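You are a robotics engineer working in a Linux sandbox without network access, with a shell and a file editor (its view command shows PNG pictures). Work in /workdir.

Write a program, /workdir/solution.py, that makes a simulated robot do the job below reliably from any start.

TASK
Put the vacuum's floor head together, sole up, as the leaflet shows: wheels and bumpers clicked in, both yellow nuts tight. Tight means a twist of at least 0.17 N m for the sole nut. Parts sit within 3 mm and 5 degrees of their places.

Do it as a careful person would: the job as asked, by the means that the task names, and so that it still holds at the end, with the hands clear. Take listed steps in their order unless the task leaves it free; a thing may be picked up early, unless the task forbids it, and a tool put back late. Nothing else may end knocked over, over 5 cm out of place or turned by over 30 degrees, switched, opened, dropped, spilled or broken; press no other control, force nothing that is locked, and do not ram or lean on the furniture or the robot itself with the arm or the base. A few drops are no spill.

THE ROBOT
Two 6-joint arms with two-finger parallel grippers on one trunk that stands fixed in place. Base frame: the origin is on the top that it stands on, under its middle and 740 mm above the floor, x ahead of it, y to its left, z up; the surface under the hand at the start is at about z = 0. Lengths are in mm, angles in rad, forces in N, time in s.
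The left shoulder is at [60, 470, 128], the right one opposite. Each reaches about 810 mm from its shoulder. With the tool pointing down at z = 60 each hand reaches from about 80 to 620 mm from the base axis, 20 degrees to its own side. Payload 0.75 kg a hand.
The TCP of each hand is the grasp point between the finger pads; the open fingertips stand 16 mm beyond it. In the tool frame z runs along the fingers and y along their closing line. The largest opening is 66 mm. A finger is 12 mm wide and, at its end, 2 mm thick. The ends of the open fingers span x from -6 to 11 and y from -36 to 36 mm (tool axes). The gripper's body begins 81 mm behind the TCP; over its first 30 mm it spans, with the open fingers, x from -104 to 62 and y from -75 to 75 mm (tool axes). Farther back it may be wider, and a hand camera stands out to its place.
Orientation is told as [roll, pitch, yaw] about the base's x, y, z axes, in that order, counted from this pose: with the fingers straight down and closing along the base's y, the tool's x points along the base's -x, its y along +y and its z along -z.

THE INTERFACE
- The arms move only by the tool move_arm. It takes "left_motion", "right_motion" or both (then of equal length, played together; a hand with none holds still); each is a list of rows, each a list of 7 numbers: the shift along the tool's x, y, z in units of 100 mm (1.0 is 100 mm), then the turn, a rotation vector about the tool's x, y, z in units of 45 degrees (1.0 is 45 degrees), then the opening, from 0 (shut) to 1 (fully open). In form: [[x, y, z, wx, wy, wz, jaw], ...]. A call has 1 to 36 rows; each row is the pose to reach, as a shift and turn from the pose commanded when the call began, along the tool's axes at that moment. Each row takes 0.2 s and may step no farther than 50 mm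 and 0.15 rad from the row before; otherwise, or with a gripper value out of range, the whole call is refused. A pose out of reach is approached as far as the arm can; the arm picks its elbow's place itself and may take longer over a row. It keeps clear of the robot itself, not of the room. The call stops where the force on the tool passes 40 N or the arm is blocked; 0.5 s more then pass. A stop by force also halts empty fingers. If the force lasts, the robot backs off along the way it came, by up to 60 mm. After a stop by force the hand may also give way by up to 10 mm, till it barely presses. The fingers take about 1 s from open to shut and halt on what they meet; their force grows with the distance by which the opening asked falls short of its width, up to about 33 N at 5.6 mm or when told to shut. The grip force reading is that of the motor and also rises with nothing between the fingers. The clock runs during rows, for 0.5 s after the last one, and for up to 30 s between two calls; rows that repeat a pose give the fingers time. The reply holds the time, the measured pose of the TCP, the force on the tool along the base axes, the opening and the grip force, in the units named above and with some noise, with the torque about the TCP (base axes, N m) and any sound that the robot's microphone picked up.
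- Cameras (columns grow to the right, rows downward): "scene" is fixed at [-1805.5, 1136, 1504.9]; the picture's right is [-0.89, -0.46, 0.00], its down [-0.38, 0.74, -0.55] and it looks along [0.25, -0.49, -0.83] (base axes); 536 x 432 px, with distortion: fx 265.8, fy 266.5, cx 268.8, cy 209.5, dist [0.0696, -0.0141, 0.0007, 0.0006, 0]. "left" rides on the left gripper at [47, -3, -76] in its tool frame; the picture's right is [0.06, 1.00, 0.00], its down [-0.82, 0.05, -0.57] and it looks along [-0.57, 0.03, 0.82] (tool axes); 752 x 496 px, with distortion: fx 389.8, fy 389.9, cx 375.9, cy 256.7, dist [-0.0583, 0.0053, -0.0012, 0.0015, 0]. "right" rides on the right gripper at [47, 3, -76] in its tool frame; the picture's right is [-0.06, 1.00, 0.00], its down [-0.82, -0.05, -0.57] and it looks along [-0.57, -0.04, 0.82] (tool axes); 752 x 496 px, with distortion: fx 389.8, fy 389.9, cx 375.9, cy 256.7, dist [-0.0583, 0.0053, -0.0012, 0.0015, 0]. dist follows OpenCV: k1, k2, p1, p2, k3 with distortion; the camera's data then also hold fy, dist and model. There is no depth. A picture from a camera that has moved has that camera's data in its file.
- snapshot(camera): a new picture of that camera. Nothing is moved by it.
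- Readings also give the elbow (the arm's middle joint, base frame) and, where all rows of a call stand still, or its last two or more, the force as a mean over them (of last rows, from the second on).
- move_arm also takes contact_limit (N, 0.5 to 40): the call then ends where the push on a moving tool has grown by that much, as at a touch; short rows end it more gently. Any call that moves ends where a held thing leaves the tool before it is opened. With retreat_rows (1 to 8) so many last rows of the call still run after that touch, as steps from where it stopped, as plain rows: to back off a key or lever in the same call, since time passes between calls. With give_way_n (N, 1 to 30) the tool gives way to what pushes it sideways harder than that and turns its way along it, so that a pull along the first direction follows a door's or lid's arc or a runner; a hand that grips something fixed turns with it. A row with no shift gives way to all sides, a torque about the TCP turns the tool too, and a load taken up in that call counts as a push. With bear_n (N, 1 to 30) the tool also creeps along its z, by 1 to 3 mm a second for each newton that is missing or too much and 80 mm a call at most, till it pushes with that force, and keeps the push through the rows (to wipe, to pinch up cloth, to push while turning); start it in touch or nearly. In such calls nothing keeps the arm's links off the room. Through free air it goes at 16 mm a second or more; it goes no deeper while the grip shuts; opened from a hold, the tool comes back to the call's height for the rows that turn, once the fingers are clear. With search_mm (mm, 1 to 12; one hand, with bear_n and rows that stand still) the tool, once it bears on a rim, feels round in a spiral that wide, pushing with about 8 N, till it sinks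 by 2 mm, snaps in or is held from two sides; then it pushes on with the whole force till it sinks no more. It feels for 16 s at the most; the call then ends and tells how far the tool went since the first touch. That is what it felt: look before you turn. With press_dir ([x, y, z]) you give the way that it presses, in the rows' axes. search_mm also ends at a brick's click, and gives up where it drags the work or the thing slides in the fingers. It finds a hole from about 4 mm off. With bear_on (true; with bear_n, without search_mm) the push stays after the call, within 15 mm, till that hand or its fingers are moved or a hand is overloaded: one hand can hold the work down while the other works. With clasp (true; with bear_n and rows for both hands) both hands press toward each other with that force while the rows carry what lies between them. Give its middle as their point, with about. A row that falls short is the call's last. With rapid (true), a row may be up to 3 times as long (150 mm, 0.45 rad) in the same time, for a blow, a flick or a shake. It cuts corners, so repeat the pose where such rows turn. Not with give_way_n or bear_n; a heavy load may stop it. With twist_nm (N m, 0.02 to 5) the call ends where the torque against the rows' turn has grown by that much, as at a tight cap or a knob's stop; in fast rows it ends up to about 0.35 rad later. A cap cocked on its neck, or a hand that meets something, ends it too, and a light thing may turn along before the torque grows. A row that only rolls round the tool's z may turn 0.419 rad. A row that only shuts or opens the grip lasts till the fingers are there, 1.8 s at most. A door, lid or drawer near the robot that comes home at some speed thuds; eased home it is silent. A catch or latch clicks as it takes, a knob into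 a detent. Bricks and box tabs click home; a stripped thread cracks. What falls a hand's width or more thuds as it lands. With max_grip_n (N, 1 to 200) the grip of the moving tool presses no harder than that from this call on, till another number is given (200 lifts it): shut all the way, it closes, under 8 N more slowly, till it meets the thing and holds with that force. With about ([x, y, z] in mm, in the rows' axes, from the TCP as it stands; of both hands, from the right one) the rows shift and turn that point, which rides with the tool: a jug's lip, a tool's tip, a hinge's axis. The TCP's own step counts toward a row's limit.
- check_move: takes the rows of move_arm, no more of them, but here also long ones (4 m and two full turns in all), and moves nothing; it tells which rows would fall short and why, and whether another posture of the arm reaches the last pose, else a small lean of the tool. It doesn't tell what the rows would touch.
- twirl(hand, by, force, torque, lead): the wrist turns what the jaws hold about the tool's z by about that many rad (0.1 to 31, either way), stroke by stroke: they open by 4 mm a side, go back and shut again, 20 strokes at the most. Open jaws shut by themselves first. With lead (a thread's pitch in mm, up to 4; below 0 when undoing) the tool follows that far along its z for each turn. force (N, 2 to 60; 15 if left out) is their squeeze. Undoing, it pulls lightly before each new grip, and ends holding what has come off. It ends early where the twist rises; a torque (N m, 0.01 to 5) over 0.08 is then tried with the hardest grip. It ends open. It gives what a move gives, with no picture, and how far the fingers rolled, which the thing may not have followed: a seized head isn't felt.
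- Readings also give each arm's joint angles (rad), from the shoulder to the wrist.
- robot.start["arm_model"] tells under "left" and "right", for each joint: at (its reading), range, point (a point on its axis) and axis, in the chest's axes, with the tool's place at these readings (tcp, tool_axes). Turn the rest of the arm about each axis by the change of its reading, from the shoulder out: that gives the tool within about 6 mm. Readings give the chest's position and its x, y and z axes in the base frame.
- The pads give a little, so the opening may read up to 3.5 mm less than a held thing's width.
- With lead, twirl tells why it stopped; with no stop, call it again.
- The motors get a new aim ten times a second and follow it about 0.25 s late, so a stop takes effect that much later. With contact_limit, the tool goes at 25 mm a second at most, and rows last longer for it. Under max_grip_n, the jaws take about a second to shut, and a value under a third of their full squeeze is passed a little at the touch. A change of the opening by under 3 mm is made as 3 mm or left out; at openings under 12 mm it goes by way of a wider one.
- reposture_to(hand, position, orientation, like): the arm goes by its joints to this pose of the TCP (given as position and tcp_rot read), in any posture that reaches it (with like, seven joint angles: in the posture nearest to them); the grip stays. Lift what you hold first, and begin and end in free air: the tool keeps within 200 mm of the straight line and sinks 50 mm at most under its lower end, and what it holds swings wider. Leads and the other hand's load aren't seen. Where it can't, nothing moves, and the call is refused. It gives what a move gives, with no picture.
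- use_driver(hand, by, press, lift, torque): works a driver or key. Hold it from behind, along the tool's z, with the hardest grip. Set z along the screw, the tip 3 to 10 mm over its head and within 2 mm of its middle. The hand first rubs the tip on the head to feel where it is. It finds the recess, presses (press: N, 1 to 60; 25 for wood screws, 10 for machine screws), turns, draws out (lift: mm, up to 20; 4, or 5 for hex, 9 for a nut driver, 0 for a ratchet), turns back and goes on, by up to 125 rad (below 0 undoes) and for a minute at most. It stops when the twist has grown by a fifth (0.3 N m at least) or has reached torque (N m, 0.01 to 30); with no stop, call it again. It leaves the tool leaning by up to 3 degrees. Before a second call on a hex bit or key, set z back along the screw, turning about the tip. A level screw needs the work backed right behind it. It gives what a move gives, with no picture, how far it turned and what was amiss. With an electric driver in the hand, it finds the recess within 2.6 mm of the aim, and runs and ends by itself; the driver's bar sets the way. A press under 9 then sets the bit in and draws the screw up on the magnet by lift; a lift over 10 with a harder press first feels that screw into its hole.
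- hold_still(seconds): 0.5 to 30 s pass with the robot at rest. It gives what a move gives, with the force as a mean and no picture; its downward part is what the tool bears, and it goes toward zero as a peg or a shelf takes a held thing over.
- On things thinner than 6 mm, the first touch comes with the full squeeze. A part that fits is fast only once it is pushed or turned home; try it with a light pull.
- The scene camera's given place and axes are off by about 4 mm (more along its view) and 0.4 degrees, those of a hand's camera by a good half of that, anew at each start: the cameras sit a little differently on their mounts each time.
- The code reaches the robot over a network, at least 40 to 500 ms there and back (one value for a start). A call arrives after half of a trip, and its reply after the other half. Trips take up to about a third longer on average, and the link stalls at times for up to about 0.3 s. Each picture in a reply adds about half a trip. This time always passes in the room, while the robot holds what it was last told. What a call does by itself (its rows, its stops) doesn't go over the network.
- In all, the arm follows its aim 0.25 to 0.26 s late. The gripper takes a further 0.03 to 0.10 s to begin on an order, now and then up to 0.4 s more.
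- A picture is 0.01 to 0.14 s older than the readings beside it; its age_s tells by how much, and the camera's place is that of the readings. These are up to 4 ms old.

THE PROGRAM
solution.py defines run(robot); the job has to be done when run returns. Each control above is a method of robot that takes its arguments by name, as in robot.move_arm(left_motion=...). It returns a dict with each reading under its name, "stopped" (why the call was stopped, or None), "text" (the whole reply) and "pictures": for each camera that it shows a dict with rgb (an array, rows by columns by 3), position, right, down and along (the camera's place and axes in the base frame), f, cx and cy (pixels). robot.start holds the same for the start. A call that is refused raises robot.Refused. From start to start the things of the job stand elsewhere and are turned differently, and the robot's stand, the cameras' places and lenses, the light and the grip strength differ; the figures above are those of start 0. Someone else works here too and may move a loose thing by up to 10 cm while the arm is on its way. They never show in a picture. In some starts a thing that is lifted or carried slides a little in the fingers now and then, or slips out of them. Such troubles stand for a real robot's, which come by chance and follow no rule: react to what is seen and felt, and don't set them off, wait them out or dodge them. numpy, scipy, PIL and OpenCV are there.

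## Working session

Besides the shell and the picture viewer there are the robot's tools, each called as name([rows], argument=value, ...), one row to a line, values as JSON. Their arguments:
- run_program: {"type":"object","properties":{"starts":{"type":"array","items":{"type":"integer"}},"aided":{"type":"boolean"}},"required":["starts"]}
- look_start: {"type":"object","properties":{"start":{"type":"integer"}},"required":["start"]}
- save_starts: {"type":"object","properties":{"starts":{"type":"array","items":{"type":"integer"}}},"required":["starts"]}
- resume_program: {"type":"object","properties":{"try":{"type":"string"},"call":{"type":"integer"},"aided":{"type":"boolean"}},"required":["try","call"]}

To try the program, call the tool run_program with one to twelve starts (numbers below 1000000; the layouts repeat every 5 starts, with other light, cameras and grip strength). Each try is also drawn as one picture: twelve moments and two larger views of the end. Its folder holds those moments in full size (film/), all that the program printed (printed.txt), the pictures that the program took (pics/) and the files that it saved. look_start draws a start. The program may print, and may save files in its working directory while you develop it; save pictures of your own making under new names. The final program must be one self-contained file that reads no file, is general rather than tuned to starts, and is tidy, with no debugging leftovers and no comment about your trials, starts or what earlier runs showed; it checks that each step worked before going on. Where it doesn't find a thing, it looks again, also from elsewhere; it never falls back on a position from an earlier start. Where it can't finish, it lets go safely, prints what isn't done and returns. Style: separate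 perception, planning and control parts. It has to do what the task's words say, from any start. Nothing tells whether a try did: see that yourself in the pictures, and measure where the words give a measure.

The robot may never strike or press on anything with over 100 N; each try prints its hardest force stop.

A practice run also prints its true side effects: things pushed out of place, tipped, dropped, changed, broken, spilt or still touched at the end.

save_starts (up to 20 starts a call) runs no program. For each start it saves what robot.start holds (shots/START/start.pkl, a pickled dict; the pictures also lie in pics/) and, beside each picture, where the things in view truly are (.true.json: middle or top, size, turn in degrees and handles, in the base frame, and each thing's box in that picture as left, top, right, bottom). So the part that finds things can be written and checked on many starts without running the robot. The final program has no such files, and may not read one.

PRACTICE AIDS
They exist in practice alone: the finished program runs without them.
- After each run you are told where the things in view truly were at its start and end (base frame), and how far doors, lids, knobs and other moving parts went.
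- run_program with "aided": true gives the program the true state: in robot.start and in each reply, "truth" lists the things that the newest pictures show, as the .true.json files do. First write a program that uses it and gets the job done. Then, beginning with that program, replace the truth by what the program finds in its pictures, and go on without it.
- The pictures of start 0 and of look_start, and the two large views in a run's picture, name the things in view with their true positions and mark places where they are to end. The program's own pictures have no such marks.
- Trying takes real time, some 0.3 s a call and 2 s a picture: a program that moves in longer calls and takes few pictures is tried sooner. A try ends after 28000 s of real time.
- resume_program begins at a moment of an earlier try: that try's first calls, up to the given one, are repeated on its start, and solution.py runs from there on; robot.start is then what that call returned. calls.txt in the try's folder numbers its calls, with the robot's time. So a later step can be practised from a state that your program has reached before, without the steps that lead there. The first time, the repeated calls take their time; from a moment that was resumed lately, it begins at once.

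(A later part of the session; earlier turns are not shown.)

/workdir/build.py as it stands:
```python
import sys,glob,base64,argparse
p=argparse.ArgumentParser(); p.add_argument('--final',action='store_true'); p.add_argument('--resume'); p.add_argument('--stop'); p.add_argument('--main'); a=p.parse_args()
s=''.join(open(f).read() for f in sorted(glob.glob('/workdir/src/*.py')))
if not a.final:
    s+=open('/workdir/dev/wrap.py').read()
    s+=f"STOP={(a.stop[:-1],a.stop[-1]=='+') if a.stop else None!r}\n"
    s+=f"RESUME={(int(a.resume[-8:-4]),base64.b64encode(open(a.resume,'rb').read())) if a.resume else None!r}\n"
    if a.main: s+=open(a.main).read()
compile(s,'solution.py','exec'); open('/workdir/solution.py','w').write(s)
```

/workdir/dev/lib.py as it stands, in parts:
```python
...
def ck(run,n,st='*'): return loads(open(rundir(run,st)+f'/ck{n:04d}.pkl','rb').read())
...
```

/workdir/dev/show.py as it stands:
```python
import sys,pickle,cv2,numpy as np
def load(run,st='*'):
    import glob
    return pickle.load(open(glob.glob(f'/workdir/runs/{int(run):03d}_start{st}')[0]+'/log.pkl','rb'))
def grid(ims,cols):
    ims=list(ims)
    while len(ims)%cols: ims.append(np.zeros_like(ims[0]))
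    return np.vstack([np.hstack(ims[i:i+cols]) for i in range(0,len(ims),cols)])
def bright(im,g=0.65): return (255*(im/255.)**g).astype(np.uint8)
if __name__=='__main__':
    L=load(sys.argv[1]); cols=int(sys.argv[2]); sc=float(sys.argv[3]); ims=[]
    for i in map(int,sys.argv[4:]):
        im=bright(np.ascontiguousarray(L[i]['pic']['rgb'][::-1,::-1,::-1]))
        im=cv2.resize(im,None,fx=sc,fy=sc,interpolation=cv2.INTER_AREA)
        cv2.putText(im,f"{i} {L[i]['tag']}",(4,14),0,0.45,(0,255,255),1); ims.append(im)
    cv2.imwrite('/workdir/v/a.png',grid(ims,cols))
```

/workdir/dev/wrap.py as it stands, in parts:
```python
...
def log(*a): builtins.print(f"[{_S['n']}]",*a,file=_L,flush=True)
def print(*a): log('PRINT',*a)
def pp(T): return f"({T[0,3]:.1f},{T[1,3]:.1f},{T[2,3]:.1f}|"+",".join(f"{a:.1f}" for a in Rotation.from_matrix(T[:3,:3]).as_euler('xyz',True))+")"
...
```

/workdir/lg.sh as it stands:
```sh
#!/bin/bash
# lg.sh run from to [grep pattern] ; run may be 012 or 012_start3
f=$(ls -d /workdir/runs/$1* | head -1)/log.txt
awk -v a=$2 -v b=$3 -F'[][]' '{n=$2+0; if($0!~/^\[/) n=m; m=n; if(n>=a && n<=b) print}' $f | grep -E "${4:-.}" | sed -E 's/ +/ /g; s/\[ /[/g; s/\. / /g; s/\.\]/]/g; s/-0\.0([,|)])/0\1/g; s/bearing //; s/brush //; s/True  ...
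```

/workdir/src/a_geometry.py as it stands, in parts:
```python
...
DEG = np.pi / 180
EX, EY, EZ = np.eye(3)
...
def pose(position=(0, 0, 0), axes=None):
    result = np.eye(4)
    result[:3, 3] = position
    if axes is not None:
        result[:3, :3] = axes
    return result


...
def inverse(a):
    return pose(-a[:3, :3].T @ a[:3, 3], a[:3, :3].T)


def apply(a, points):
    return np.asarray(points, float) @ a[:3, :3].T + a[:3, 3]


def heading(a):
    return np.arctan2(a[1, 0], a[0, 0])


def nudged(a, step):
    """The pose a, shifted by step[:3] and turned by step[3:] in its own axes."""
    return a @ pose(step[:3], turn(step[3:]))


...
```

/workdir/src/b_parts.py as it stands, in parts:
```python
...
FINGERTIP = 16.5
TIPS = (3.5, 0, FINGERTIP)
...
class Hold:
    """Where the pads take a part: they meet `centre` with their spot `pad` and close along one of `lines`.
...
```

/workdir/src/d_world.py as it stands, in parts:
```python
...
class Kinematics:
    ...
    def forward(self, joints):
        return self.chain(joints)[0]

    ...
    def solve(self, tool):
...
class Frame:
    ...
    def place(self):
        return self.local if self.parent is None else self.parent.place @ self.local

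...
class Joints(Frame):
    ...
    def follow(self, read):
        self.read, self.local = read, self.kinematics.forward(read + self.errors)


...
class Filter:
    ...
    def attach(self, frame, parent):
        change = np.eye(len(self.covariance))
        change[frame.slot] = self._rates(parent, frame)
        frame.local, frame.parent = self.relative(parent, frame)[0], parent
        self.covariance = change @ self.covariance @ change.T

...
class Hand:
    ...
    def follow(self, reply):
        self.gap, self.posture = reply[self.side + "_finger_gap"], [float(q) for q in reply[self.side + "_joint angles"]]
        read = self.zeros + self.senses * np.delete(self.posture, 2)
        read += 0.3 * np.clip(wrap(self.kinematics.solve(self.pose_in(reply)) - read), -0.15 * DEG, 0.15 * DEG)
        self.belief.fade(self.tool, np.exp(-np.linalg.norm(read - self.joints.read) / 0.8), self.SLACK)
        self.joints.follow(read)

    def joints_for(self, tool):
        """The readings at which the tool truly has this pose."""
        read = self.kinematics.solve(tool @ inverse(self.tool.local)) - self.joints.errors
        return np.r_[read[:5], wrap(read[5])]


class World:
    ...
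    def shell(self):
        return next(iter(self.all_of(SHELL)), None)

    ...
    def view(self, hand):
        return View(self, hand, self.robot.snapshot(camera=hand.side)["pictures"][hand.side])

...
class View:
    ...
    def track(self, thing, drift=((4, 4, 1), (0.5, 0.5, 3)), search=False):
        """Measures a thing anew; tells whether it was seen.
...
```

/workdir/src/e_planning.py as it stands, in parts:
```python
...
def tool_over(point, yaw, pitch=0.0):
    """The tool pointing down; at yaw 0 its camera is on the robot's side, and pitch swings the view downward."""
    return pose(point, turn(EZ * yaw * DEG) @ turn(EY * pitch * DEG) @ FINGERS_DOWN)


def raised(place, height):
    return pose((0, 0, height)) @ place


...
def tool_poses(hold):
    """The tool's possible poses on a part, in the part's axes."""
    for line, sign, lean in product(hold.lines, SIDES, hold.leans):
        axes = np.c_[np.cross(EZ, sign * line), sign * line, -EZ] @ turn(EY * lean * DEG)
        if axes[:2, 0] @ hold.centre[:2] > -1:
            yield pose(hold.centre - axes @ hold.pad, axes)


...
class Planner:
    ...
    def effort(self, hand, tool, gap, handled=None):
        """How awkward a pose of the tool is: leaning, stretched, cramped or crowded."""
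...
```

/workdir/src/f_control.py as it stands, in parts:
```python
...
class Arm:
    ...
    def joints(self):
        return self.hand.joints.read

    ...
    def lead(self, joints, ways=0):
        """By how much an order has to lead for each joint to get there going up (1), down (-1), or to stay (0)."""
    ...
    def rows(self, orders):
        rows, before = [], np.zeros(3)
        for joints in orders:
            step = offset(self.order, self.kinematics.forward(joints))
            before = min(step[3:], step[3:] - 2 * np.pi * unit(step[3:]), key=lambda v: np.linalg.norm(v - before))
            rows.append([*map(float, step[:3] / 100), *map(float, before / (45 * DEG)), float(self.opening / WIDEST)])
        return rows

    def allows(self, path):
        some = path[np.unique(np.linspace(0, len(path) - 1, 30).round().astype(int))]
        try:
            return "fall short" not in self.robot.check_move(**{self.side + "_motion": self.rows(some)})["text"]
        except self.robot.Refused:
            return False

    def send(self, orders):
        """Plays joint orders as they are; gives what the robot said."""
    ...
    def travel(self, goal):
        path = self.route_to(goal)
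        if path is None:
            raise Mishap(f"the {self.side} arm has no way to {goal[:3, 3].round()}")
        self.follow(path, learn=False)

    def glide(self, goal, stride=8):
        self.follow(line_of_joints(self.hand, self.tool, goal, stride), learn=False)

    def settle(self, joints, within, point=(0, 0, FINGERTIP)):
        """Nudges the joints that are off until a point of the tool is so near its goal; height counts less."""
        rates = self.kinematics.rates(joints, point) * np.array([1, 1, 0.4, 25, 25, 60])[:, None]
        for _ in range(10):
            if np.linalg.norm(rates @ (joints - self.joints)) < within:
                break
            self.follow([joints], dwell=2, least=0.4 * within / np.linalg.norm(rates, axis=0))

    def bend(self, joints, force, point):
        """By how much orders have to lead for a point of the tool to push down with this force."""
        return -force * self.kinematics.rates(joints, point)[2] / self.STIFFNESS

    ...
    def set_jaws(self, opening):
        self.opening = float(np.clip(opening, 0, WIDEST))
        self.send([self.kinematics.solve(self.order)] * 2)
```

resume_program(try="015_start0", call=439, aided=true)

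```text
start 0: the program ran to its end; ended at 918 s after 8 calls; force stops 0; side effects: head lock is still touched; picture: runs/017_start0/film.png
truly, at the start (base frame, mm): floor head shell middle [162.0, -5.0, 18.0], turned -88.0 degrees; brush roll middle [141.0, 234.0, 26.0], turned 3.0 degrees; sole plate middle [164.0, -252.0, 19.0], turned 0.0 degrees; rubber bumper middle [247.0, 318.0, 16.0], turned -87.0 degrees; floor head leaflet middle [464.0, 52.0, 133.0], turned -85.0 degrees; yellow tea towel middle [454.0, 401.0, 28.0], its own corners [[438.0, 371.0, 1.0], [396.0, 317.0, 8.0], [480.0, 339.0, 1.0], [473.0, 569.0, 1.0]], 21% lying open; sole plate tray middle [164.0, -271.0, 11.0], turned -90.0 degrees; brush roll tray middle [139.0, 278.0, 15.0], turned -87.0 degrees; orange t-shirt middle [424.0, -354.0, 35.0], its own corners (two of the hem, then the upper outer ends) [[322.0, -374.0, 2.0], [415.0, -390.0, 2.0], [498.0, -423.0, 3.0], [388.0, -259.0, 1.0]], the middle of its top edge [527.0, -322.0, 9.0], 23% lying open
truly, at the end (base frame, mm): floor head shell middle [165.0, -16.0, 18.0], turned -92.0 degrees; brush roll middle [130.0, -15.0, 22.0], turned -91.0 degrees; sole plate middle [153.0, -15.0, 31.0], turned -92.0 degrees; rear wheel middle [191.0, -126.0, 25.0], turned 88.0 degrees; sole nut middle [144.0, -339.0, 11.0], turned 90.0 degrees; rubber bumper middle [88.0, -119.0, 20.0], turned -92.0 degrees; sole nut middle [193.0, -69.0, 37.0], turned 31.0 degrees; rubber bumper middle [94.0, 91.0, 20.0], turned -91.0 degrees; brush roll tray middle [138.0, 279.0, 15.0], turned -87.0 degrees; sole plate tray middle [164.0, -271.0, 11.0], turned -90.0 degrees; yellow tea towel middle [454.0, 401.0, 28.0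], its own corners [[438.0, 371.0, 1.0], [396.0, 317.0, 8.0], [480.0, 339.0, 1.0], [473.0, 569.0, 1.0]], 21% lying open; floor head leaflet middle [464.0, 52.0, 133.0], turned -85.0 degrees; orange t-shirt middle [424.0, -354.0, 35.0], its own corners (two of the hem, then the upper outer ends) [[322.0, -374.0, 2.0], [415.0, -390.0, 2.0], [498.0, -423.0, 3.0], [388.0, -259.0, 1.0]], the middle of its top edge [527.0, -322.0, 9.0], 23% lying open; hook tray middle [363.0, -67.0, -314.0], turned -90.0 degrees; roller tray middle [363.0, 117.0, -314.0], turned -90.0 degrees
```

```bash
cd /workdir && ./lg.sh 017 439 480 . 420; grep -A30 '^439' runs/017_start0/calls.txt | tr '\n' ';'
```

```text
[440] TRUTH [('shell', [160.0, -8.0, 18.0], -89.0, 0), ('e nut', [191.0, -60.0, 39.0], 121.0, 0)]
[441] move r 7 t=840 [186.6 -59.7 55.9] F [0 2 -1] Tz 0.04 gap 23.8 33.0 
[442] move r 2 t=841 [186.1 -59.9 55.9] F [-2 -4 -3] Tz -0.02 gap 23.8 33.2 
[443] hold r 0 t=842 [186.2 -59.7 56.2] F [-2 -4 -3] Tz -0.01 gap 23.8 33.2 
[443] TRUTH [('shell', [160.0, -9.0, 18.0], -89.0, 0), ('e nut', [190.0, -61.0, 38.0], 121.0, 0)]
[444] twir r 0 t=867 [187.2 -60.9 55.1] F [-1 -4 1] Tz 0.02 gap 57.8 0.2 fingers rolled: 3.142 | strokes: 3
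[444] TRUTH [('shell', [158.0, -11.0, 18.0], -90.0, 0), ('e nut', [187.0, -63.0, 37.0], -58.0, 0)]
[445] twir r 0 t=887 [187.3 -61.5 54.1] F [1 4 -0] Tz 0.01 gap 37.4 0.0 fingers rolled: 3.142 | strokes: 3
[445] TRUTH [('shell', [166.0, -10.0, 18.0], -89.0, 0), ('e nut', [196.0, -61.0, 37.0], 123.0, 0)]
[446] twir r 0 t=918 [190 -62.1 53.2] F [-2 -1 0] Tz 0.03 gap 22.8 12.6 fingers rolled: 1.623 | strokes: 5 | stopped: the arm has no room for the strokes
[446] TRUTH [('shell', [165.0, -16.0, 18.0], -92.0, 0), ('e nut', [193.0, -69.0, 37.0], 31.0, 0)]
[447] track shell [0.28, 0.75] (127.2,-14.3,0|0,0.0,-91.7) d [6.57 3.22 0.17 0.01 0.15 -2.85]
[447] END real 92s cpu 2s
439 837.0 s snapshot;440 837.4 s snapshot;441 839.7 s move_arm;442 840.9 s move_arm;443 842.2 s hold_still;444 866.6 s twirl;445 886.7 s twirl;446 917.6 s twirl;447 917.9 s snapshot;
```

```bash
cd /workdir
cat > dev/m1.py <<'E'
def tr(r):
    log('TRUTH',[(t['name'][-5:],t['centre'],t['yaw'],t['tilt'],t['foot_top_z']) for t in r.get('truth',[]) if ('nut' in t['name'] and t['centre'][1]>-200) or 'shell' in t['name']])
def MAIN(job):
    arm=job.arms['right']; R=job.robot; W=job.world; L=job.arms['left']; S=W.shell
    def room():
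        return [a for a in range(-170,171,20) if arm.allows(np.array([np.r_[arm.joints[:5],arm.joints[5]+s*(a*DEG-arm.joints[5])] for s in np.linspace(0,1,12)]))]
    log('roll',arm.joints[5]/DEG,room())
    for hold in tool_poses(Hold((0,0,0),(EY,),0,TIPS,(-24,24))):
        tool=S.place@pose((-120,0,38.5))@hold
        e=job.planner.effort(L.hand,tool,0); log(pp(hold),e)
        if hold[0,2]>0 and hold[0,0]>0: best=tool
    L.opening=0; L.travel(raised(best,12)); L.glide(raised(best,-1),4)
    q=L.joints; L.send([q+L.lead(q)+s*L.bend(q,12,TIPS) for s in (.5,1,1)])
    ok=room(); log('roll',ok)
    lo,hi=min(ok)*DEG,max(ok)*DEG; mid=(lo+hi)/2; half=min((hi-lo)/2,90*DEG); lo,hi=mid-half,mid+half
    def roll(to,base,pace=0.4,**k):
        a=arm.kinematics.solve(arm.order)[5]; n=int(abs(to-a)/pace)+1
        orders=[np.r_[base[:5],a+(to-a)*min(1,(i+1)/n)] for i in range(n+1)]
        r=R.move_arm(right_motion=arm.rows(orders),**k); W.follow(r); arm.order=arm.kinematics.forward(orders[-1]); log('lag',(to-arm.joints[5])/DEG); return r
    base=arm.joints+arm.lead(arm.joints)+arm.bend(arm.joints,9,TIPS)
    tr(roll(hi,base))
    for k in range(20):
        arm.set_jaws(31)
        base=arm.joints+arm.lead(arm.joints)
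        roll(lo,base)
        if k==0:
            nut,arm.load=arm.load,None; W.belief.attach(nut,S); nut.local=pose((52,65,30)); v=W.view(arm.hand); v.track(S)
            tool=tool_over(apply(S.place,(52,65,29.5+FINGERTIP)),heading(arm.tool)/DEG+180)
            arm.settle(arm.hand.joints_for(tool),0.6); fixed=arm.joints+arm.lead(arm.joints)
        arm.opening=0; r=R.move_arm(right_motion=arm.rows([np.r_[fixed[:5],lo]]),max_grip_n=10); W.follow(r); arm.order=arm.kinematics.forward(np.r_[fixed[:5],lo])
        r=roll(hi,fixed,twist_nm=0.1); tr(r)
        if r['stopped']: break
    v=job.world.view(arm.hand); v.track(job.world.shell)
E
python3 build.py --resume runs/015_start0/ck0439.pkl --main dev/m1.py
```

```text
(no output)
```

resume_program(try="015_start0", call=439, aided=true)

```text
start 0: the program ran to its end; ended at 858 s after 41 calls; force stops 0; side effects: head sole is still touched; head lock is still touched; picture: runs/018_start0/film.png
truly, at the start (base frame, mm): floor head shell middle [162.0, -5.0, 18.0], turned -88.0 degrees; brush roll middle [141.0, 234.0, 26.0], turned 3.0 degrees; sole plate middle [164.0, -252.0, 19.0], turned 0.0 degrees; rubber bumper middle [247.0, 318.0, 16.0], turned -87.0 degrees; floor head leaflet middle [464.0, 52.0, 133.0], turned -85.0 degrees; yellow tea towel middle [454.0, 401.0, 28.0], its own corners [[438.0, 371.0, 1.0], [396.0, 317.0, 8.0], [480.0, 339.0, 1.0], [473.0, 569.0, 1.0]], 21% lying open; sole plate tray middle [164.0, -271.0, 11.0], turned -90.0 degrees; brush roll tray middle [139.0, 278.0, 15.0], turned -87.0 degrees; orange t-shirt middle [424.0, -354.0, 35.0], its own corners (two of the hem, then the upper outer ends) [[322.0, -374.0, 2.0], [415.0, -390.0,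 2.0], [498.0, -423.0, 3.0], [388.0, -259.0, 1.0]], the middle of its top edge [527.0, -322.0, 9.0], 23% lying open
truly, at the end (base frame, mm): floor head shell middle [160.0, -8.0, 18.0], turned -89.0 degrees; brush roll middle [125.0, -8.0, 22.0], turned -89.0 degrees; sole plate middle [148.0, -7.0, 31.0], turned -88.0 degrees; rear wheel middle [192.0, -116.0, 25.0], turned 91.0 degrees; rubber bumper middle [89.0, -114.0, 20.0], turned -89.0 degrees; sole nut middle [191.0, -59.0, 41.0], turned 121.0 degrees; rubber bumper middle [85.0, 96.0, 20.0], turned -88.0 degrees; brush roll tray middle [138.0, 279.0, 15.0], turned -87.0 degrees; sole plate tray middle [164.0, -271.0, 11.0], turned -90.0 degrees; floor head leaflet middle [464.0, 52.0, 133.0], turned -85.0 degrees; orange t-shirt middle [424.0, -354.0, 35.0], its own corners (two of the hem, then the upper outer ends) [[322.0, -374.0, 2.0], [415.0, -390.0, 2.0], [498.0, -423.0, 3.0], [388.0, -259.0, 1.0]], the middle of its top edge [527.0, -322.0, 9.0], 23% lying open; hook tray middle [363.0, -67.0, -314.0], turned -90.0 degrees; yellow tea towel middle [454.0, 401.0, 28.0], its own corners [[438.0, 371.0, 1.0], [396.0, 317.0, 8.0], [480.0, 339.0, 1.0], [473.0, 569.0, 1.0]], 21% lying open; roller tray middle [363.0, 117.0, -314.0], turned -90.0 degrees
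~~~~~~~~~^^
Refused: row 1 steps farther than a row can; nothing moved
```

```bash
cd /workdir && ./lg.sh 018 439 600 . 300 | grep -v "\] check" | grep -v "lag -\?0\.[0-2]" | sed "s/\.0//g" | head -90; ./lg.sh 018 439 600 check 250 | sed -n '1p;$p'
```

```text
[457] roll 13.227226475436908 [-170, -150, -130, -110, -90, -70, -50, -30, -10, 10, 30, 50, 70, 90, 110, 130, 150, 170]
[457] (3.5,0,16.5|180,24,0) inf
[457] (-9.9,0,13.6|180,-24,0) 6.724462230428425
[457] (-3.5,0,16.5|180,24,180) 704829038455963
[457] (9.9,0,13.6|180,-24,180) inf
[459] move l 29 t=849 [123.9 124.3 65.3] F [-0 3 -1] Tz 01 gap 0 19.4 
[460] move l 8 t=852 [123.2 123.7 56.3] F [-0 5 1] Tz 06 gap 0 19.1 
[461] move l 3 t=853 [122.8 124.8 56.3] F [5 -14 11] Tz 03 gap 0 19.5 
[479] roll [-170, -150, -130, -110, -90, -70, -50, -30, -10, 10, 30, 50, 70, 90, 110, 130, 150, 170]
[480] REFUSED move_arm row 1 steps farther than a row can; nothing moved
[480] Traceback (most recent call last):
 File "solution.py", line 1541, in run
 MAIN(job)
 ~~~~^^^^^
 File "solution.py", line 1568, in MAIN
 tr(roll(hi,base))
 ~~~~^^^^^^^^^
 File "solution.py", line 1566, in roll
 r=R.move_arm(right_motion=arm.rows(orders),**k); W.follow(r); arm.order=arm.kinematics.forward(orders[-1]); log('lag',(to-arm.joints[5])/DEG); return r
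 File "solution.py", line 1468, in call
 try: r=getattr(s._r,name)(**k)
 ~~~~~~~~~~~~~~~~~~^^^^^
 ~~~~~~~~~~~~^^
Refused: row 1 steps farther than a row can; nothing moved
[480] END real 34s cpu 1s
```

```bash
cd /workdir && cat > dev/m1.py <<'E'
def tr(r):
    log('TRUTH',*[(t['centre'],t['yaw'],t['tilt']) for t in r.get('truth',[]) if ('nut' in t['name'] and t['centre'][1]>-200) or 'shell' in t['name']])
def roll(job,arm,to,pace=0.4,still=1,**k):
    a=arm.kinematics.solve(arm.order)[5]; n=int(abs(to-a)/pace)+1
    rows=[[0,0,0,0,0,float((to-a)*min(1,(i+1)/n)/(45*DEG)),arm.opening/66] for i in range(n+still)]
    r=job.robot.move_arm(right_motion=rows,**k); job.world.follow(r); arm.order=nudged(arm.order,np.array([0,0,0,0,0,to-a])); log('lag',round((to-arm.joints[5])/DEG,2)); return r
def MAIN(job):
    arm=job.arms['right']; R=job.robot; W=job.world; L=job.arms['left']; S=W.shell
    for hold in tool_poses(Hold((0,0,0),(EY,),0,TIPS,(-24,24))):
        tool=S.place@pose((-120,0,38.5))@hold
        if hold[0,2]>0 and hold[0,0]>0: best=tool
    L.opening=0; L.travel(raised(best,12)); L.glide(raised(best,-1),4)
    q=L.joints; L.send([q+L.lead(q)+s*L.bend(q,12,TIPS) for s in (.5,1,1)])
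    lo,hi=-90*DEG,90*DEG
    arm.send([arm.joints+arm.lead(arm.joints)+arm.bend(arm.joints,12,TIPS)]*4)
    tr(roll(job,arm,hi+60*DEG))
    for k in range(20):
        arm.set_jaws(31)
        roll(job,arm,lo)
        if k==0:
            nut,arm.load=arm.load,None; W.belief.attach(nut,S); nut.local=pose((52,65,30)); v=W.view(arm.hand); v.track(S)
            tool=tool_over(apply(S.place,(52,65,29.5+FINGERTIP)),heading(arm.tool)/DEG+180)
            arm.settle(arm.hand.joints_for(tool),0.6)
        arm.opening=0; r=R.move_arm(right_motion=[[0]*7],max_grip_n=10); W.follow(r)
        r=roll(job,arm,hi,twist_nm=0.1); tr(r)
        if r['stopped']: break
    v=job.world.view(arm.hand); v.track(job.world.shell)
E
python3 build.py --resume runs/015_start0/ck0439.pkl --main dev/m1.py
```

```text
(no output)
```

resume_program(try="015_start0", call=439, aided=true)

```text
start 0: the program ran to its end; ended at 957 s after 59 calls; force stops 0; side effects: head sole is still touched; head lock is still touched; picture: runs/019_start0/film.png
truly, at the start (base frame, mm): floor head shell middle [162.0, -5.0, 18.0], turned -88.0 degrees; brush roll middle [141.0, 234.0, 26.0], turned 3.0 degrees; sole plate middle [164.0, -252.0, 19.0], turned 0.0 degrees; rubber bumper middle [247.0, 318.0, 16.0], turned -87.0 degrees; floor head leaflet middle [464.0, 52.0, 133.0], turned -85.0 degrees; yellow tea towel middle [454.0, 401.0, 28.0], its own corners [[438.0, 371.0, 1.0], [396.0, 317.0, 8.0], [480.0, 339.0, 1.0], [473.0, 569.0, 1.0]], 21% lying open; sole plate tray middle [164.0, -271.0, 11.0], turned -90.0 degrees; brush roll tray middle [139.0, 278.0, 15.0], turned -87.0 degrees; orange t-shirt middle [424.0, -354.0, 35.0], its own corners (two of the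 hem, then the upper outer ends) [[322.0, -374.0, 2.0], [415.0, -390.0, 2.0], [498.0, -423.0, 3.0], [388.0, -259.0, 1.0]], the middle of its top edge [527.0, -322.0, 9.0], 23% lying open
truly, at the end (base frame, mm): floor head shell middle [158.0, -7.0, 18.0], turned -89.0 degrees; brush roll middle [123.0, -7.0, 22.0], turned -89.0 degrees; sole plate middle [146.0, -6.0, 31.0], turned -89.0 degrees; rear wheel middle [186.0, 102.0, 25.0], turned -89.0 degrees; rear wheel middle [190.0, -116.0, 25.0], turned 91.0 degrees; rubber bumper middle [87.0, -113.0, 20.0], turned -90.0 degrees; sole nut middle [189.0, -59.0, 32.0], turned 96.0 degrees; rubber bumper middle [83.0, 97.0, 20.0], turned -89.0 degrees; brush roll tray middle [138.0, 279.0, 15.0], turned -87.0 degrees; sole plate tray middle [164.0, -271.0, 11.0], turned -90.0 degrees; floor head leaflet middle [464.0, 52.0, 133.0], turned -85.0 degrees; orange t-shirt middle [424.0, -354.0, 35.0], its own corners (two of the hem, then the upper outer ends) [[322.0, -374.0, 2.0], [415.0, -390.0, 2.0], [498.0, -423.0, 3.0], [388.0, -259.0, 1.0]], the middle of its top edge [527.0, -322.0, 9.0], 23% lying open; hook tray middle [363.0, -67.0, -314.0], turned -90.0 degrees; yellow tea towel middle [454.0, 401.0, 28.0], its own corners [[438.0, 371.0, 1.0], [396.0, 317.0, 8.0], [480.0, 339.0, 1.0], [473.0, 569.0, 1.0]], 21% lying open; roller tray middle [363.0, 117.0, -314.0], turned -90.0 degrees
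```

```bash
cd /workdir && ./lg.sh 019 439 600 . 330 | sed "s/\.0\([],]\)/\1/g" | awk '/move/{printf "\n%s",$0;next}{sub(/^\[[0-9]*\]/,"");printf "%s",$0}' | head -90
```

```text
[441] move l 29 t=844 [122.9 123.5 65.6] F [-1 -1 0] Tz -0.02 gap 0.0 19.4 
[442] move l 8 t=847 [124.3 122.8 56.3] F [2 -0 2] Tz 0.0 gap 0.0 19.1 
[443] move l 3 t=848 [123.9 123.6 56.3] F [4 -12 11] Tz 0.02 gap 0.0 19.5 
[444] move r 4 t=850 [186.2 -59.6 56.2] F [2 10 5] Tz 0.05 gap 23.8 32.7 
[445] move r 7 t=852 [184.5 -59.8 54.7] F [2 8 5] Tz 0.16 gap 23.7 32.7  lag 0.47 TRUTH ([159, -9, 18], -90, 0) ([189, -61, 37], -15, 0)
[446] move r 2 t=853 [185.2 -60.8 54.3] F [0 3 3] Tz 0.03 gap 30.8 0.1 
[447] move r 12 t=856 [185.4 -63.1 53.8] F [-2 -5 3] Tz 0.0 gap 30.8 0.0  lag -0.31 track shell [0.77, 0.93] (121.9,-8.8,0|0,0,-89.7) d [1.03 -2 -0.28 0.02 -0 -0.88]
[449] move r 4 t=859 [185.2 -58.9 50.9] F [2 7 -0] Tz 0.04 gap 30.8 0.2  nudge [-0.22 0.74 -0.38 1.01 -0.51 -0.69] -> [-0.02 0.06 0.07 -0.01 0.04 0.02]
[450] move r 4 t=861 [184.9 -60 49.9] F [-1 -2 -3] Tz -0.01 gap 30.8 0.1  nudge [-0.02 0.06 0.07 -0.01 0.04 0.02] -> [-0.01 0.06 -0.2 -0.01 0.13 0.03]
[451] move r 4 t=862 [185 -59.6 50.4] F [0 1 -3] Tz -0.05 gap 30.8 0.0  nudge [-0.01 0.06 -0.2 -0.01 0.13 0.03] -> [-0.01 0.07 -0.11 -0.01 0.14 0.03]
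[452] move r 1 t=864 [184.8 -59.7 50.7] F [-2 -6 -0] Tz 0.02 gap 23.7 8.8 
[453] move r 9 t=866 [184.6 -59.1 50.4] F [2 6 -0] Tz 0.1 gap 23.7 9.2  lag 0.43 TRUTH ([159, -9, 18], -89, 0) ([189, -60, 37], 168, 0)
[454] move r 2 t=868 [184.6 -59.1 50.4] F [-1 -0 -2] Tz 0.05 gap 30.8 0.1 
[455] move r 9 t=870 [185.3 -59.6 50.6] F [-1 -2 -2] Tz -0.06 gap 30.8 0.1  lag -0.45
[456] move r 1 t=872 [185.1 -59.3 50.7] F [2 6 0] Tz -0.01 gap 23.7 8.5 
[457] move r 9 t=875 [184.2 -58.7 50.4] F [-0 1 -1] Tz 0.11 gap 23.6 8.9  lag 0.48 TRUTH ([159, -8, 18], -89, 0) ([189, -60, 36], -12, 0)
[458] move r 2 t=876 [184.3 -58.7 50.5] F [1 -0 -2] Tz 0.06 gap 30.6 0.1 
[459] move r 9 t=879 [184.5 -59.2 50.7] F [1 3 0] Tz -0.01 gap 30.6 0.0  lag -0.23
[460] move r 1 t=880 [184.5 -59.1 50.9] F [-2 -4 -0] Tz -0.04 gap 23.4 8.2 
[461] move r 9 t=883 [183.8 -58.6 50.4] F [2 7 -0] Tz 0.11 gap 23.4 8.4  lag 0.34 TRUTH ([158, -8, 18], -90, 0) ([188, -60, 36], 165, 0)
[462] move r 2 t=884 [183.9 -58.7 50.4] F [0 4 -2] Tz 0.03 gap 31.3 0.0 
[463] move r 9 t=887 [184.8 -59.9 50.8] F [1 5 -0] Tz -0.09 gap 31.3 0.2  lag -0.32
[464] move r 1 t=888 [184.6 -59.7 51 ] F [-3 -4 0] Tz -0.06 gap 23.4 8.2 
[465] move r 9 t=891 [182 -58.3 50.7] F [-0 5 1] Tz 0.03 gap 23.4 7.9  lag 0.34 TRUTH ([158, -8, 18], -90, 0) ([187, -60, 36], -17, 0)
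[466] move r 2 t=892 [184.2 -59.2 50.6] F [-1 -4 -4] Tz 0.07 gap 31.3 0.0 
[467] move r 9 t=895 [184.7 -59.4 51.2] F [-3 -4 -2] Tz -0.03 gap 31.3 0.1  lag -0.26
[468] move r 1 t=897 [184.7 -58.7 51.5] F [-2 -3 0] Tz 0.0 gap 23.8 7.4 
[469] move r 9 t=899 [183.1 -58.5 51.4] F [-0 3 1] Tz 0.13 gap 23.8 8.0  lag 0.6 TRUTH ([158, -8, 18], -90, 0) ([188, -60, 35], 162, 0)
[470] move r 2 t=901 [183.9 -58.6 51.5] F [-1 0 -3] Tz 0.02 gap 30.8 0.2 
[471] move r 9 t=904 [185.1 -59.7 51.5] F [-4 -7 -3] Tz -0.09 gap 30.8 0.0  lag -0.31
[472] move r 1 t=905 [185.1 -59.3 51.7] F [0 1 0] Tz -0.01 gap 23.8 8.9 
[473] move r 9 t=908 [182.4 -57.8 51.3] F [-0 4 0] Tz 0.0 gap 23.8 8.6  lag 0.44 TRUTH ([158, -8, 18], -90, 0) ([188, -59, 34], -17, 0)
[474] move r 2 t=909 [184.5 -59.3 51.4] F [-1 -5 -2] Tz 0.01 gap 30.8 0.1 
[475] move r 9 t=912 [185.1 -59.9 51.2] F [-1 -6 -4] Tz -0.09 gap 30.8 0.1  lag -0.43
[476] move r 1 t=913 [184.6 -59.6 51.5] F [-2 -3 1] Tz 0.0 gap 23.8 9.1 
[477] move r 9 t=916 [181.6 -57.8 51.2] F [-4 -2 0] Tz -0.02 gap 23.8 8.3  lag 0.35 TRUTH ([158, -8, 18], -90, 0) ([187, -60, 34], 162, 0)
[478] move r 2 t=917 [185.3 -59.3 51.4] F [-1 1 -2] Tz -0.05 gap 30.8 0.1 
[479] move r 9 t=920 [185.9 -59.5 51.4] F [-0 -3 -2] Tz -0.04 gap 30.8 0.1  lag -0.23
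[480] move r 1 t=921 [185.9 -59.3 51.6] F [1 1 1] Tz 0.0 gap 23.8 8.8 
[481] move r 9 t=924 [181.6 -57.5 51.4] F [-3 4 -0] Tz 0.01 gap 24.0 9.1  lag 0.34 TRUTH ([158, -8, 18], -90, 0) ([188, -59, 34], -13, 0)
[482] move r 2 t=926 [184.3 -59.2 51.4] F [-3 -6 -2] Tz -0.02 gap 30.9 0.0 
[483] move r 9 t=928 [184.8 -58.7 51.3] F [-1 -0 -1] Tz -0.03 gap 30.9 0.0  lag -0.23
[484] move r 1 t=930 [185 -58.8 51.4] F [2 6 0] Tz 0.02 gap 24.0 8.8 
[485] move r 9 t=932 [182.9 -57.9 51.1] F [0 8 0] Tz 0.13 gap 24.0 9.0  lag 0.55 TRUTH ([158, -8, 18], -90, 0) ([188, -59, 33], 168, 0)
[486] move r 2 t=934 [184.5 -58.3 51.1] F [2 4 -1] Tz 0.02 gap 31.0 0.1 
[487] move r 9 t=936 [185.1 -59.7 51.2] F [-1 -1 -1] Tz -0.07 gap 31.0 0.2  lag -0.24
[488] move r 1 t=938 [184.7 -59 51.2] F [-0 2 -0] Tz -0.01 gap 24.0 8.3 
[489] move r 9 t=940 [181.7 -58.2 51.2] F [-2 5 -0] Tz 0.1 gap 24.0 8.4  lag 0.38 TRUTH ([157, -8, 18], -90, 0) ([187, -60, 33], -12, 0)
[490] move r 2 t=942 [184 -58.8 51.3] F [-2 -0 -2] Tz -0.01 gap 31.0 0.1 
[491] move r 9 t=944 [184.8 -59.2 51.5] F [-2 -3 -3] Tz -0.05 gap 31.0 0.1  lag -0.41
[492] move r 1 t=946 [184.9 -59.1 51.5] F [-1 2 -0] Tz 0.04 gap 24.0 9.3 
[493] move r 9 t=949 [182 -57.7 51.6] F [-2 -2 0] Tz 0.04 gap 24.0 9.3  lag 0.34 TRUTH ([158, -8, 18], -90, 0) ([188, -59, 32], 169, 0)
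[494] move r 2 t=950 [183.8 -58.8 51.4] F [0 1 -2] Tz -0.02 gap 31.0 0.0 
[495] move r 9 t=953 [184.8 -59.5 51.5] F [-1 -4 -2] Tz -0.04 gap 31.0 0.1  lag -0.44
[496] move r 1 t=954 [184.6 -59 51.6] F [-1 1 -0] Tz 0.04 gap 24.0 9.1 
[497] move r 9 t=957 [184.8 -59.6 51.4] F [1 6 3] Tz -0.05 gap 24.1 10.3 stopped in row 5 (right hand): the torque grew by the amount asked; the commanded pose is now the measured one lag 103.27 TRUTH ([158, -7, 18], -89, 0) ([189, -59, 32], 96, 0) track shell [1.17, 1.22] (121.8,-7.9,0|0,0,-89.5) d [-1.35 -0.5 0.19 -0.1 -0.04 0.39] END real 203s cpu 3s
```

```bash
cd /workdir && python3 - <<'E'
s=open('/workdir/dev/m1.py').read()
s=s[:s.index('def MAIN')]+'''def MAIN(job):
    arm=job.arms['right']; R=job.robot; W=job.world
    arm.order=arm.kinematics.forward(arm.joints)
    r=R.move_arm(right_motion=[[0]*7]*2,max_grip_n=200); W.follow(r); a=arm.joints[5]
    for k in (1,2,3,4,6,8,11,14,18,22,26,30,35,40,50,60,75,90):
        r=roll(job,arm,a+k*DEG,pace=2*DEG,still=3); tr(r); log('q',round((arm.joints[5]-a)/DEG,1))
'''
open('/workdir/dev/m2.py','w').write(s)
E
python3 build.py --resume runs/019_start0/ck0498.pkl --main dev/m2.py
```

```text
(no output)
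```

resume_program(try="019_start0", call=498, aided=true)

```text
start 0: the program ran to its end; ended at 993 s after 19 calls; force stops 0; side effects: head lock is still touched; picture: runs/020_start0/film.png
truly, at the start (base frame, mm): floor head shell middle [162.0, -5.0, 18.0], turned -88.0 degrees; brush roll middle [141.0, 234.0, 26.0], turned 3.0 degrees; sole plate middle [164.0, -252.0, 19.0], turned 0.0 degrees; rubber bumper middle [247.0, 318.0, 16.0], turned -87.0 degrees; floor head leaflet middle [464.0, 52.0, 133.0], turned -85.0 degrees; yellow tea towel middle [454.0, 401.0, 28.0], its own corners [[438.0, 371.0, 1.0], [396.0, 317.0, 8.0], [480.0, 339.0, 1.0], [473.0, 569.0, 1.0]], 21% lying open; sole plate tray middle [164.0, -271.0, 11.0], turned -90.0 degrees; brush roll tray middle [139.0, 278.0, 15.0], turned -87.0 degrees; orange t-shirt middle [424.0, -354.0, 35.0], its own corners (two of the hem, then the upper outer ends) [[322.0, -374.0, 2.0], [415.0, -390.0, 2.0], [498.0, -423.0, 3.0], [388.0, -259.0, 1.0]], the middle of its top edge [527.0, -322.0, 9.0], 23% lying open
truly, at the end (base frame, mm): floor head shell middle [168.0, -5.0, 18.0], turned -86.0 degrees; bearing block middle [140.0, -114.0, 19.0], turned 94.0 degrees; brush roll middle [133.0, -7.0, 22.0], turned -86.0 degrees; sole plate middle [155.0, -5.0, 31.0], turned -86.0 degrees; rear wheel middle [206.0, -111.0, 25.0], turned 94.0 degrees; sole nut middle [202.0, -54.0, 32.0], turned 60.0 degrees; rubber bumper middle [87.0, 94.0, 20.0], turned -85.0 degrees; brush roll tray middle [138.0, 279.0, 15.0], turned -87.0 degrees; sole plate tray middle [164.0, -271.0, 11.0], turned -90.0 degrees; floor head leaflet middle [464.0, 52.0, 133.0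], turned -85.0 degrees; orange t-shirt middle [424.0, -354.0, 35.0], its own corners (two of the hem, then the upper outer ends) [[322.0, -374.0, 2.0], [415.0, -390.0, 2.0], [498.0, -423.0, 3.0], [388.0, -259.0, 1.0]], the middle of its top edge [527.0, -322.0, 9.0], 23% lying open; hook tray middle [363.0, -67.0, -314.0], turned -90.0 degrees; yellow tea towel middle [454.0, 401.0, 28.0], its own corners [[438.0, 371.0, 1.0], [396.0, 317.0, 8.0], [480.0, 339.0, 1.0], [473.0, 569.0, 1.0]], 21% lying open; roller tray middle [363.0, 117.0, -314.0], turned -90.0 degrees
```

```bash
cd /workdir && ./lg.sh 020 439 600 . 330 | sed "s/\.0\([],]\)/\1/g" | awk '/move/{printf "\n%s",$0;next}{sub(/^\[[0-9]*\]/,"");printf "%s",$0}' | head -90
```

```text
[499] move r 2 t=958 [184.9 -59.6 51.2] F [2 6 2] Tz 0.07 gap 23.6 30.7 
[500] move r 4 t=960 [184.9 -59.6 51.1] F [2 8 4] Tz 0.13 gap 23.6 31.3  lag 0.98 TRUTH ([158, -7, 18], -89, 0) ([189, -59, 32], 96, 0) q 0.0
[501] move r 4 t=962 [184.8 -59.6 51.1] F [2 3 1] Tz 0.16 gap 23.6 32.0  lag 0.98 TRUTH ([158, -7, 18], -89, 0) ([189, -59, 32], 95, 0) q 1.0
[502] move r 4 t=963 [184.8 -59.7 51.1] F [3 8 3] Tz 0.17 gap 23.6 31.3  lag 1.14 TRUTH ([158, -7, 18], -89, 0) ([189, -59, 32], 94, 0) q 1.9
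[503] move r 4 t=965 [184.8 -59.7 51.1] F [-0 -0 0] Tz 0.2 gap 23.6 31.1  lag 1.48 TRUTH ([158, -7, 18], -89, 0) ([189, -59, 32], 94, 0) q 2.5
[504] move r 4 t=966 [184.7 -59.7 51.1] F [-0 0 -0] Tz 0.2 gap 23.6 30.9  lag 1.45 TRUTH ([158, -7, 18], -89, 0) ([189, -59, 32], 91, 0) q 4.5
[505] move r 4 t=968 [184.3 -59.9 51.1] F [-3 -9 1] Tz 0.22 gap 23.6 31.4  lag 1.41 TRUTH ([158, -7, 18], -89, 0) ([188, -59, 32], 89, 0) q 6.6
[506] move r 5 t=970 [184.3 -60.2 51.3] F [1 5 3] Tz 0.22 gap 23.6 30.5  lag 1.19 TRUTH ([158, -7, 18], -89, 0) ([188, -59, 32], 86, 0) q 9.8
[507] move r 5 t=972 [184.1 -60.2 51.3] F [2 4 2] Tz 0.3 gap 23.6 31.4  lag 1.43 TRUTH ([158, -7, 18], -89, 0) ([188, -59, 32], 84, 0) q 12.6
[508] move r 5 t=973 [184 -60.2 51.3] F [-2 -2 0] Tz 0.21 gap 23.6 31.3  lag 1.51 TRUTH ([158, -7, 18], -89, 0) ([188, -59, 32], 80, 0) q 16.5
[509] move r 6 t=975 [183.8 -60.2 51.3] F [1 5 2] Tz 0.22 gap 23.6 31.5  lag 1.39 TRUTH ([158, -7, 18], -89, 0) ([188, -59, 32], 76, 0) q 20.6
[510] move r 5 t=977 [183.5 -60.1 51.3] F [-2 -2 -0] Tz 0.28 gap 23.6 32.0  lag 1.6 TRUTH ([158, -7, 18], -89, 0) ([188, -59, 32], 72, 0) q 24.4
[511] move r 6 t=979 [183.3 -60 51.2] F [-1 -1 1] Tz 0.3 gap 23.6 31.5  lag 1.84 TRUTH ([158, -7, 18], -89, 0) ([188, -59, 32], 69, 0) q 28.2
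[512] move r 6 t=981 [183.1 -60 51.2] F [0 0 -0] Tz 0.3 gap 23.6 31.2  lag 1.76 TRUTH ([158, -7, 18], -89, 0) ([188, -59, 32], 64, 0) q 33.2
[513] move r 6 t=983 [182.7 -60 51.1] F [1 2 2] Tz 0.29 gap 23.6 31.6  lag 1.49 TRUTH ([158, -7, 18], -89, 0) ([188, -59, 32], 60, 0) q 38.5
[514] move r 9 t=986 [182.4 -59.9 51.2] F [-4 -7 -1] Tz 0.09 gap 22.9 29.7  lag 0.89 TRUTH ([159, -7, 18], -89, 0) ([190, -58, 32], 57, 0) q 49.1
[515] move r 8 t=988 [182.5 -59.8 51.2] F [-4 -11 1] Tz 0.12 gap 22.3 27.0  lag 0.68 TRUTH ([161, -7, 18], -88, 0) ([192, -58, 32], 58, 0) q 59.3
[516] move r 11 t=989 [183 -59.2 51.3] F [-1 -2 -0] Tz 0.04 gap 0.0 25.0 stopped in row 5 (right hand): the held thing left the tool; the commanded pose is now the measured one lag 8.28 TRUTH ([168, -5, 18], -86, 0) ([201, -54, 32], 60, 0) q 66.7
[517] move r 11 t=992 [182.7 -59 51.3] F [-2 -4 -0] Tz -0.05 gap 0.0 24.8  lag 8.25 TRUTH ([168, -5, 18], -86, 0) ([202, -54, 32], 60, 0) q 81.7 END real 250s cpu 1s
```

```bash
cd /workdir
cat > /tmp/t.py <<'E'
exec(open('/workdir/dev/lib.py').read())
for r,n in ((19,498),(20,517)):
    j=ck(r,n); L=j.arms['left']; print(pp(L.kinematics.forward(L.joints)),pp(L.order),apply(inverse(j.world.shell.place)@L.tool,[(-2,0,16.5),(9.7,0,16.5)]))
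E
python3 /tmp/t.py; python3 - <<'E'
s=open('/workdir/dev/m1.py').read()
s=s[:s.index('def MAIN')]+'''def MAIN(job):
    arm=job.arms['right']; R=job.robot; W=job.world; S=W.shell; L=job.arms['left']
    arm.order=arm.kinematics.forward(arm.joints)
    def regrip():
        arm.set_jaws(31); roll(job,arm,-20*DEG); W.view(arm.hand).track(S)
        tool=tool_over(apply(S.place,(52,65,28.5+FINGERTIP)),heading(arm.tool)/DEG+180)@pose((-3,0,0))
        arm.settle(arm.hand.joints_for(tool),0.6); arm.opening=0
        r=R.move_arm(right_motion=[[0]*7]*2,max_grip_n=200); W.follow(r); return arm.kinematics.solve(arm.order)[5]
    a=regrip()
    for k in range(8,100,8):
        r=roll(job,arm,a+k*DEG,pace=3*DEG,still=3); tr(r); log('q',round((arm.joints[5]-a)/DEG,1))
        if arm.hand.gap<22.8: break
    arm.set_jaws(31); L.glide(raised(L.tool,20))
    a=regrip()
    for k in (2,4,7,10,14,18):
        r=roll(job,arm,a+k*DEG,pace=2*DEG,still=3); tr(r); log('q',round((arm.joints[5]-a)/DEG,1))
'''
open('/workdir/dev/m2.py','w').write(s)
E
python3 build.py --resume runs/019_start0/ck0498.pkl --main dev/m2.py
```

```text
(122.3,126.8,56.3|-179.4,-24.8,-90.6) (121.3,131.8,49.6|179.7,-23.2,-90.4) [[-127.73   -0.17   38.89]
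 [-117.04   -0.12   43.64]]
(122.8,126.1,56.8|-179.2,-25.0,-90.8) (121.3,131.8,49.6|179.7,-23.2,-90.4) [[-126.99    0.28   39.4 ]
 [-116.31    0.3    44.19]]
```

resume_program(try="019_start0", call=498, aided=true)

```text
start 0: the program ran to its end; ended at 1038 s after 48 calls; force stops 0; side effects: none; picture: runs/021_start0/film.png
truly, at the start (base frame, mm): floor head shell middle [162.0, -5.0, 18.0], turned -88.0 degrees; brush roll middle [141.0, 234.0, 26.0], turned 3.0 degrees; sole plate middle [164.0, -252.0, 19.0], turned 0.0 degrees; rubber bumper middle [247.0, 318.0, 16.0], turned -87.0 degrees; floor head leaflet middle [464.0, 52.0, 133.0], turned -85.0 degrees; yellow tea towel middle [454.0, 401.0, 28.0], its own corners [[438.0, 371.0, 1.0], [396.0, 317.0, 8.0], [480.0, 339.0, 1.0], [473.0, 569.0, 1.0]], 21% lying open; sole plate tray middle [164.0, -271.0, 11.0], turned -90.0 degrees; brush roll tray middle [139.0, 278.0, 15.0], turned -87.0 degrees; orange t-shirt middle [424.0, -354.0, 35.0], its own corners (two of the hem, then the upper outer ends) [[322.0, -374.0, 2.0], [415.0, -390.0, 2.0], [498.0, -423.0, 3.0], [388.0, -259.0, 1.0]], the middle of its top edge [527.0, -322.0, 9.0], 23% lying open
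truly, at the end (base frame, mm): floor head shell middle [164.0, -23.0, 18.0], turned -94.0 degrees; brush roll middle [129.0, -20.0, 22.0], turned -95.0 degrees; sole plate middle [152.0, -22.0, 31.0], turned -94.0 degrees; rear wheel middle [202.0, 83.0, 25.0], turned -95.0 degrees; rubber bumper middle [83.0, -122.0, 20.0], turned -95.0 degrees; sole nut middle [190.0, -78.0, 32.0], turned 37.0 degrees; rubber bumper middle [99.0, 87.0, 20.0], turned -94.0 degrees; brush roll tray middle [138.0, 279.0, 15.0], turned -87.0 degrees; sole plate tray middle [164.0, -271.0, 11.0], turned -90.0 degrees; floor head leaflet middle [464.0, 52.0, 133.0], turned -85.0 degrees; orange t-shirt middle [424.0, -354.0, 35.0], its own corners (two of the hem, then the upper outer ends) [[322.0, -374.0, 2.0], [415.0, -390.0, 2.0], [498.0, -423.0, 3.0], [388.0, -259.0, 1.0]], the middle of its top edge [527.0, -322.0, 9.0], 23% lying open; hook tray middle [363.0, -67.0, -314.0], turned -90.0 degrees; yellow tea towel middle [454.0, 401.0, 28.0], its own corners [[438.0, 371.0, 1.0], [396.0, 317.0, 8.0], [480.0, 339.0, 1.0], [473.0, 569.0, 1.0]], 21% lying open; roller tray middle [363.0, 117.0, -314.0], turned -90.0 degrees
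```

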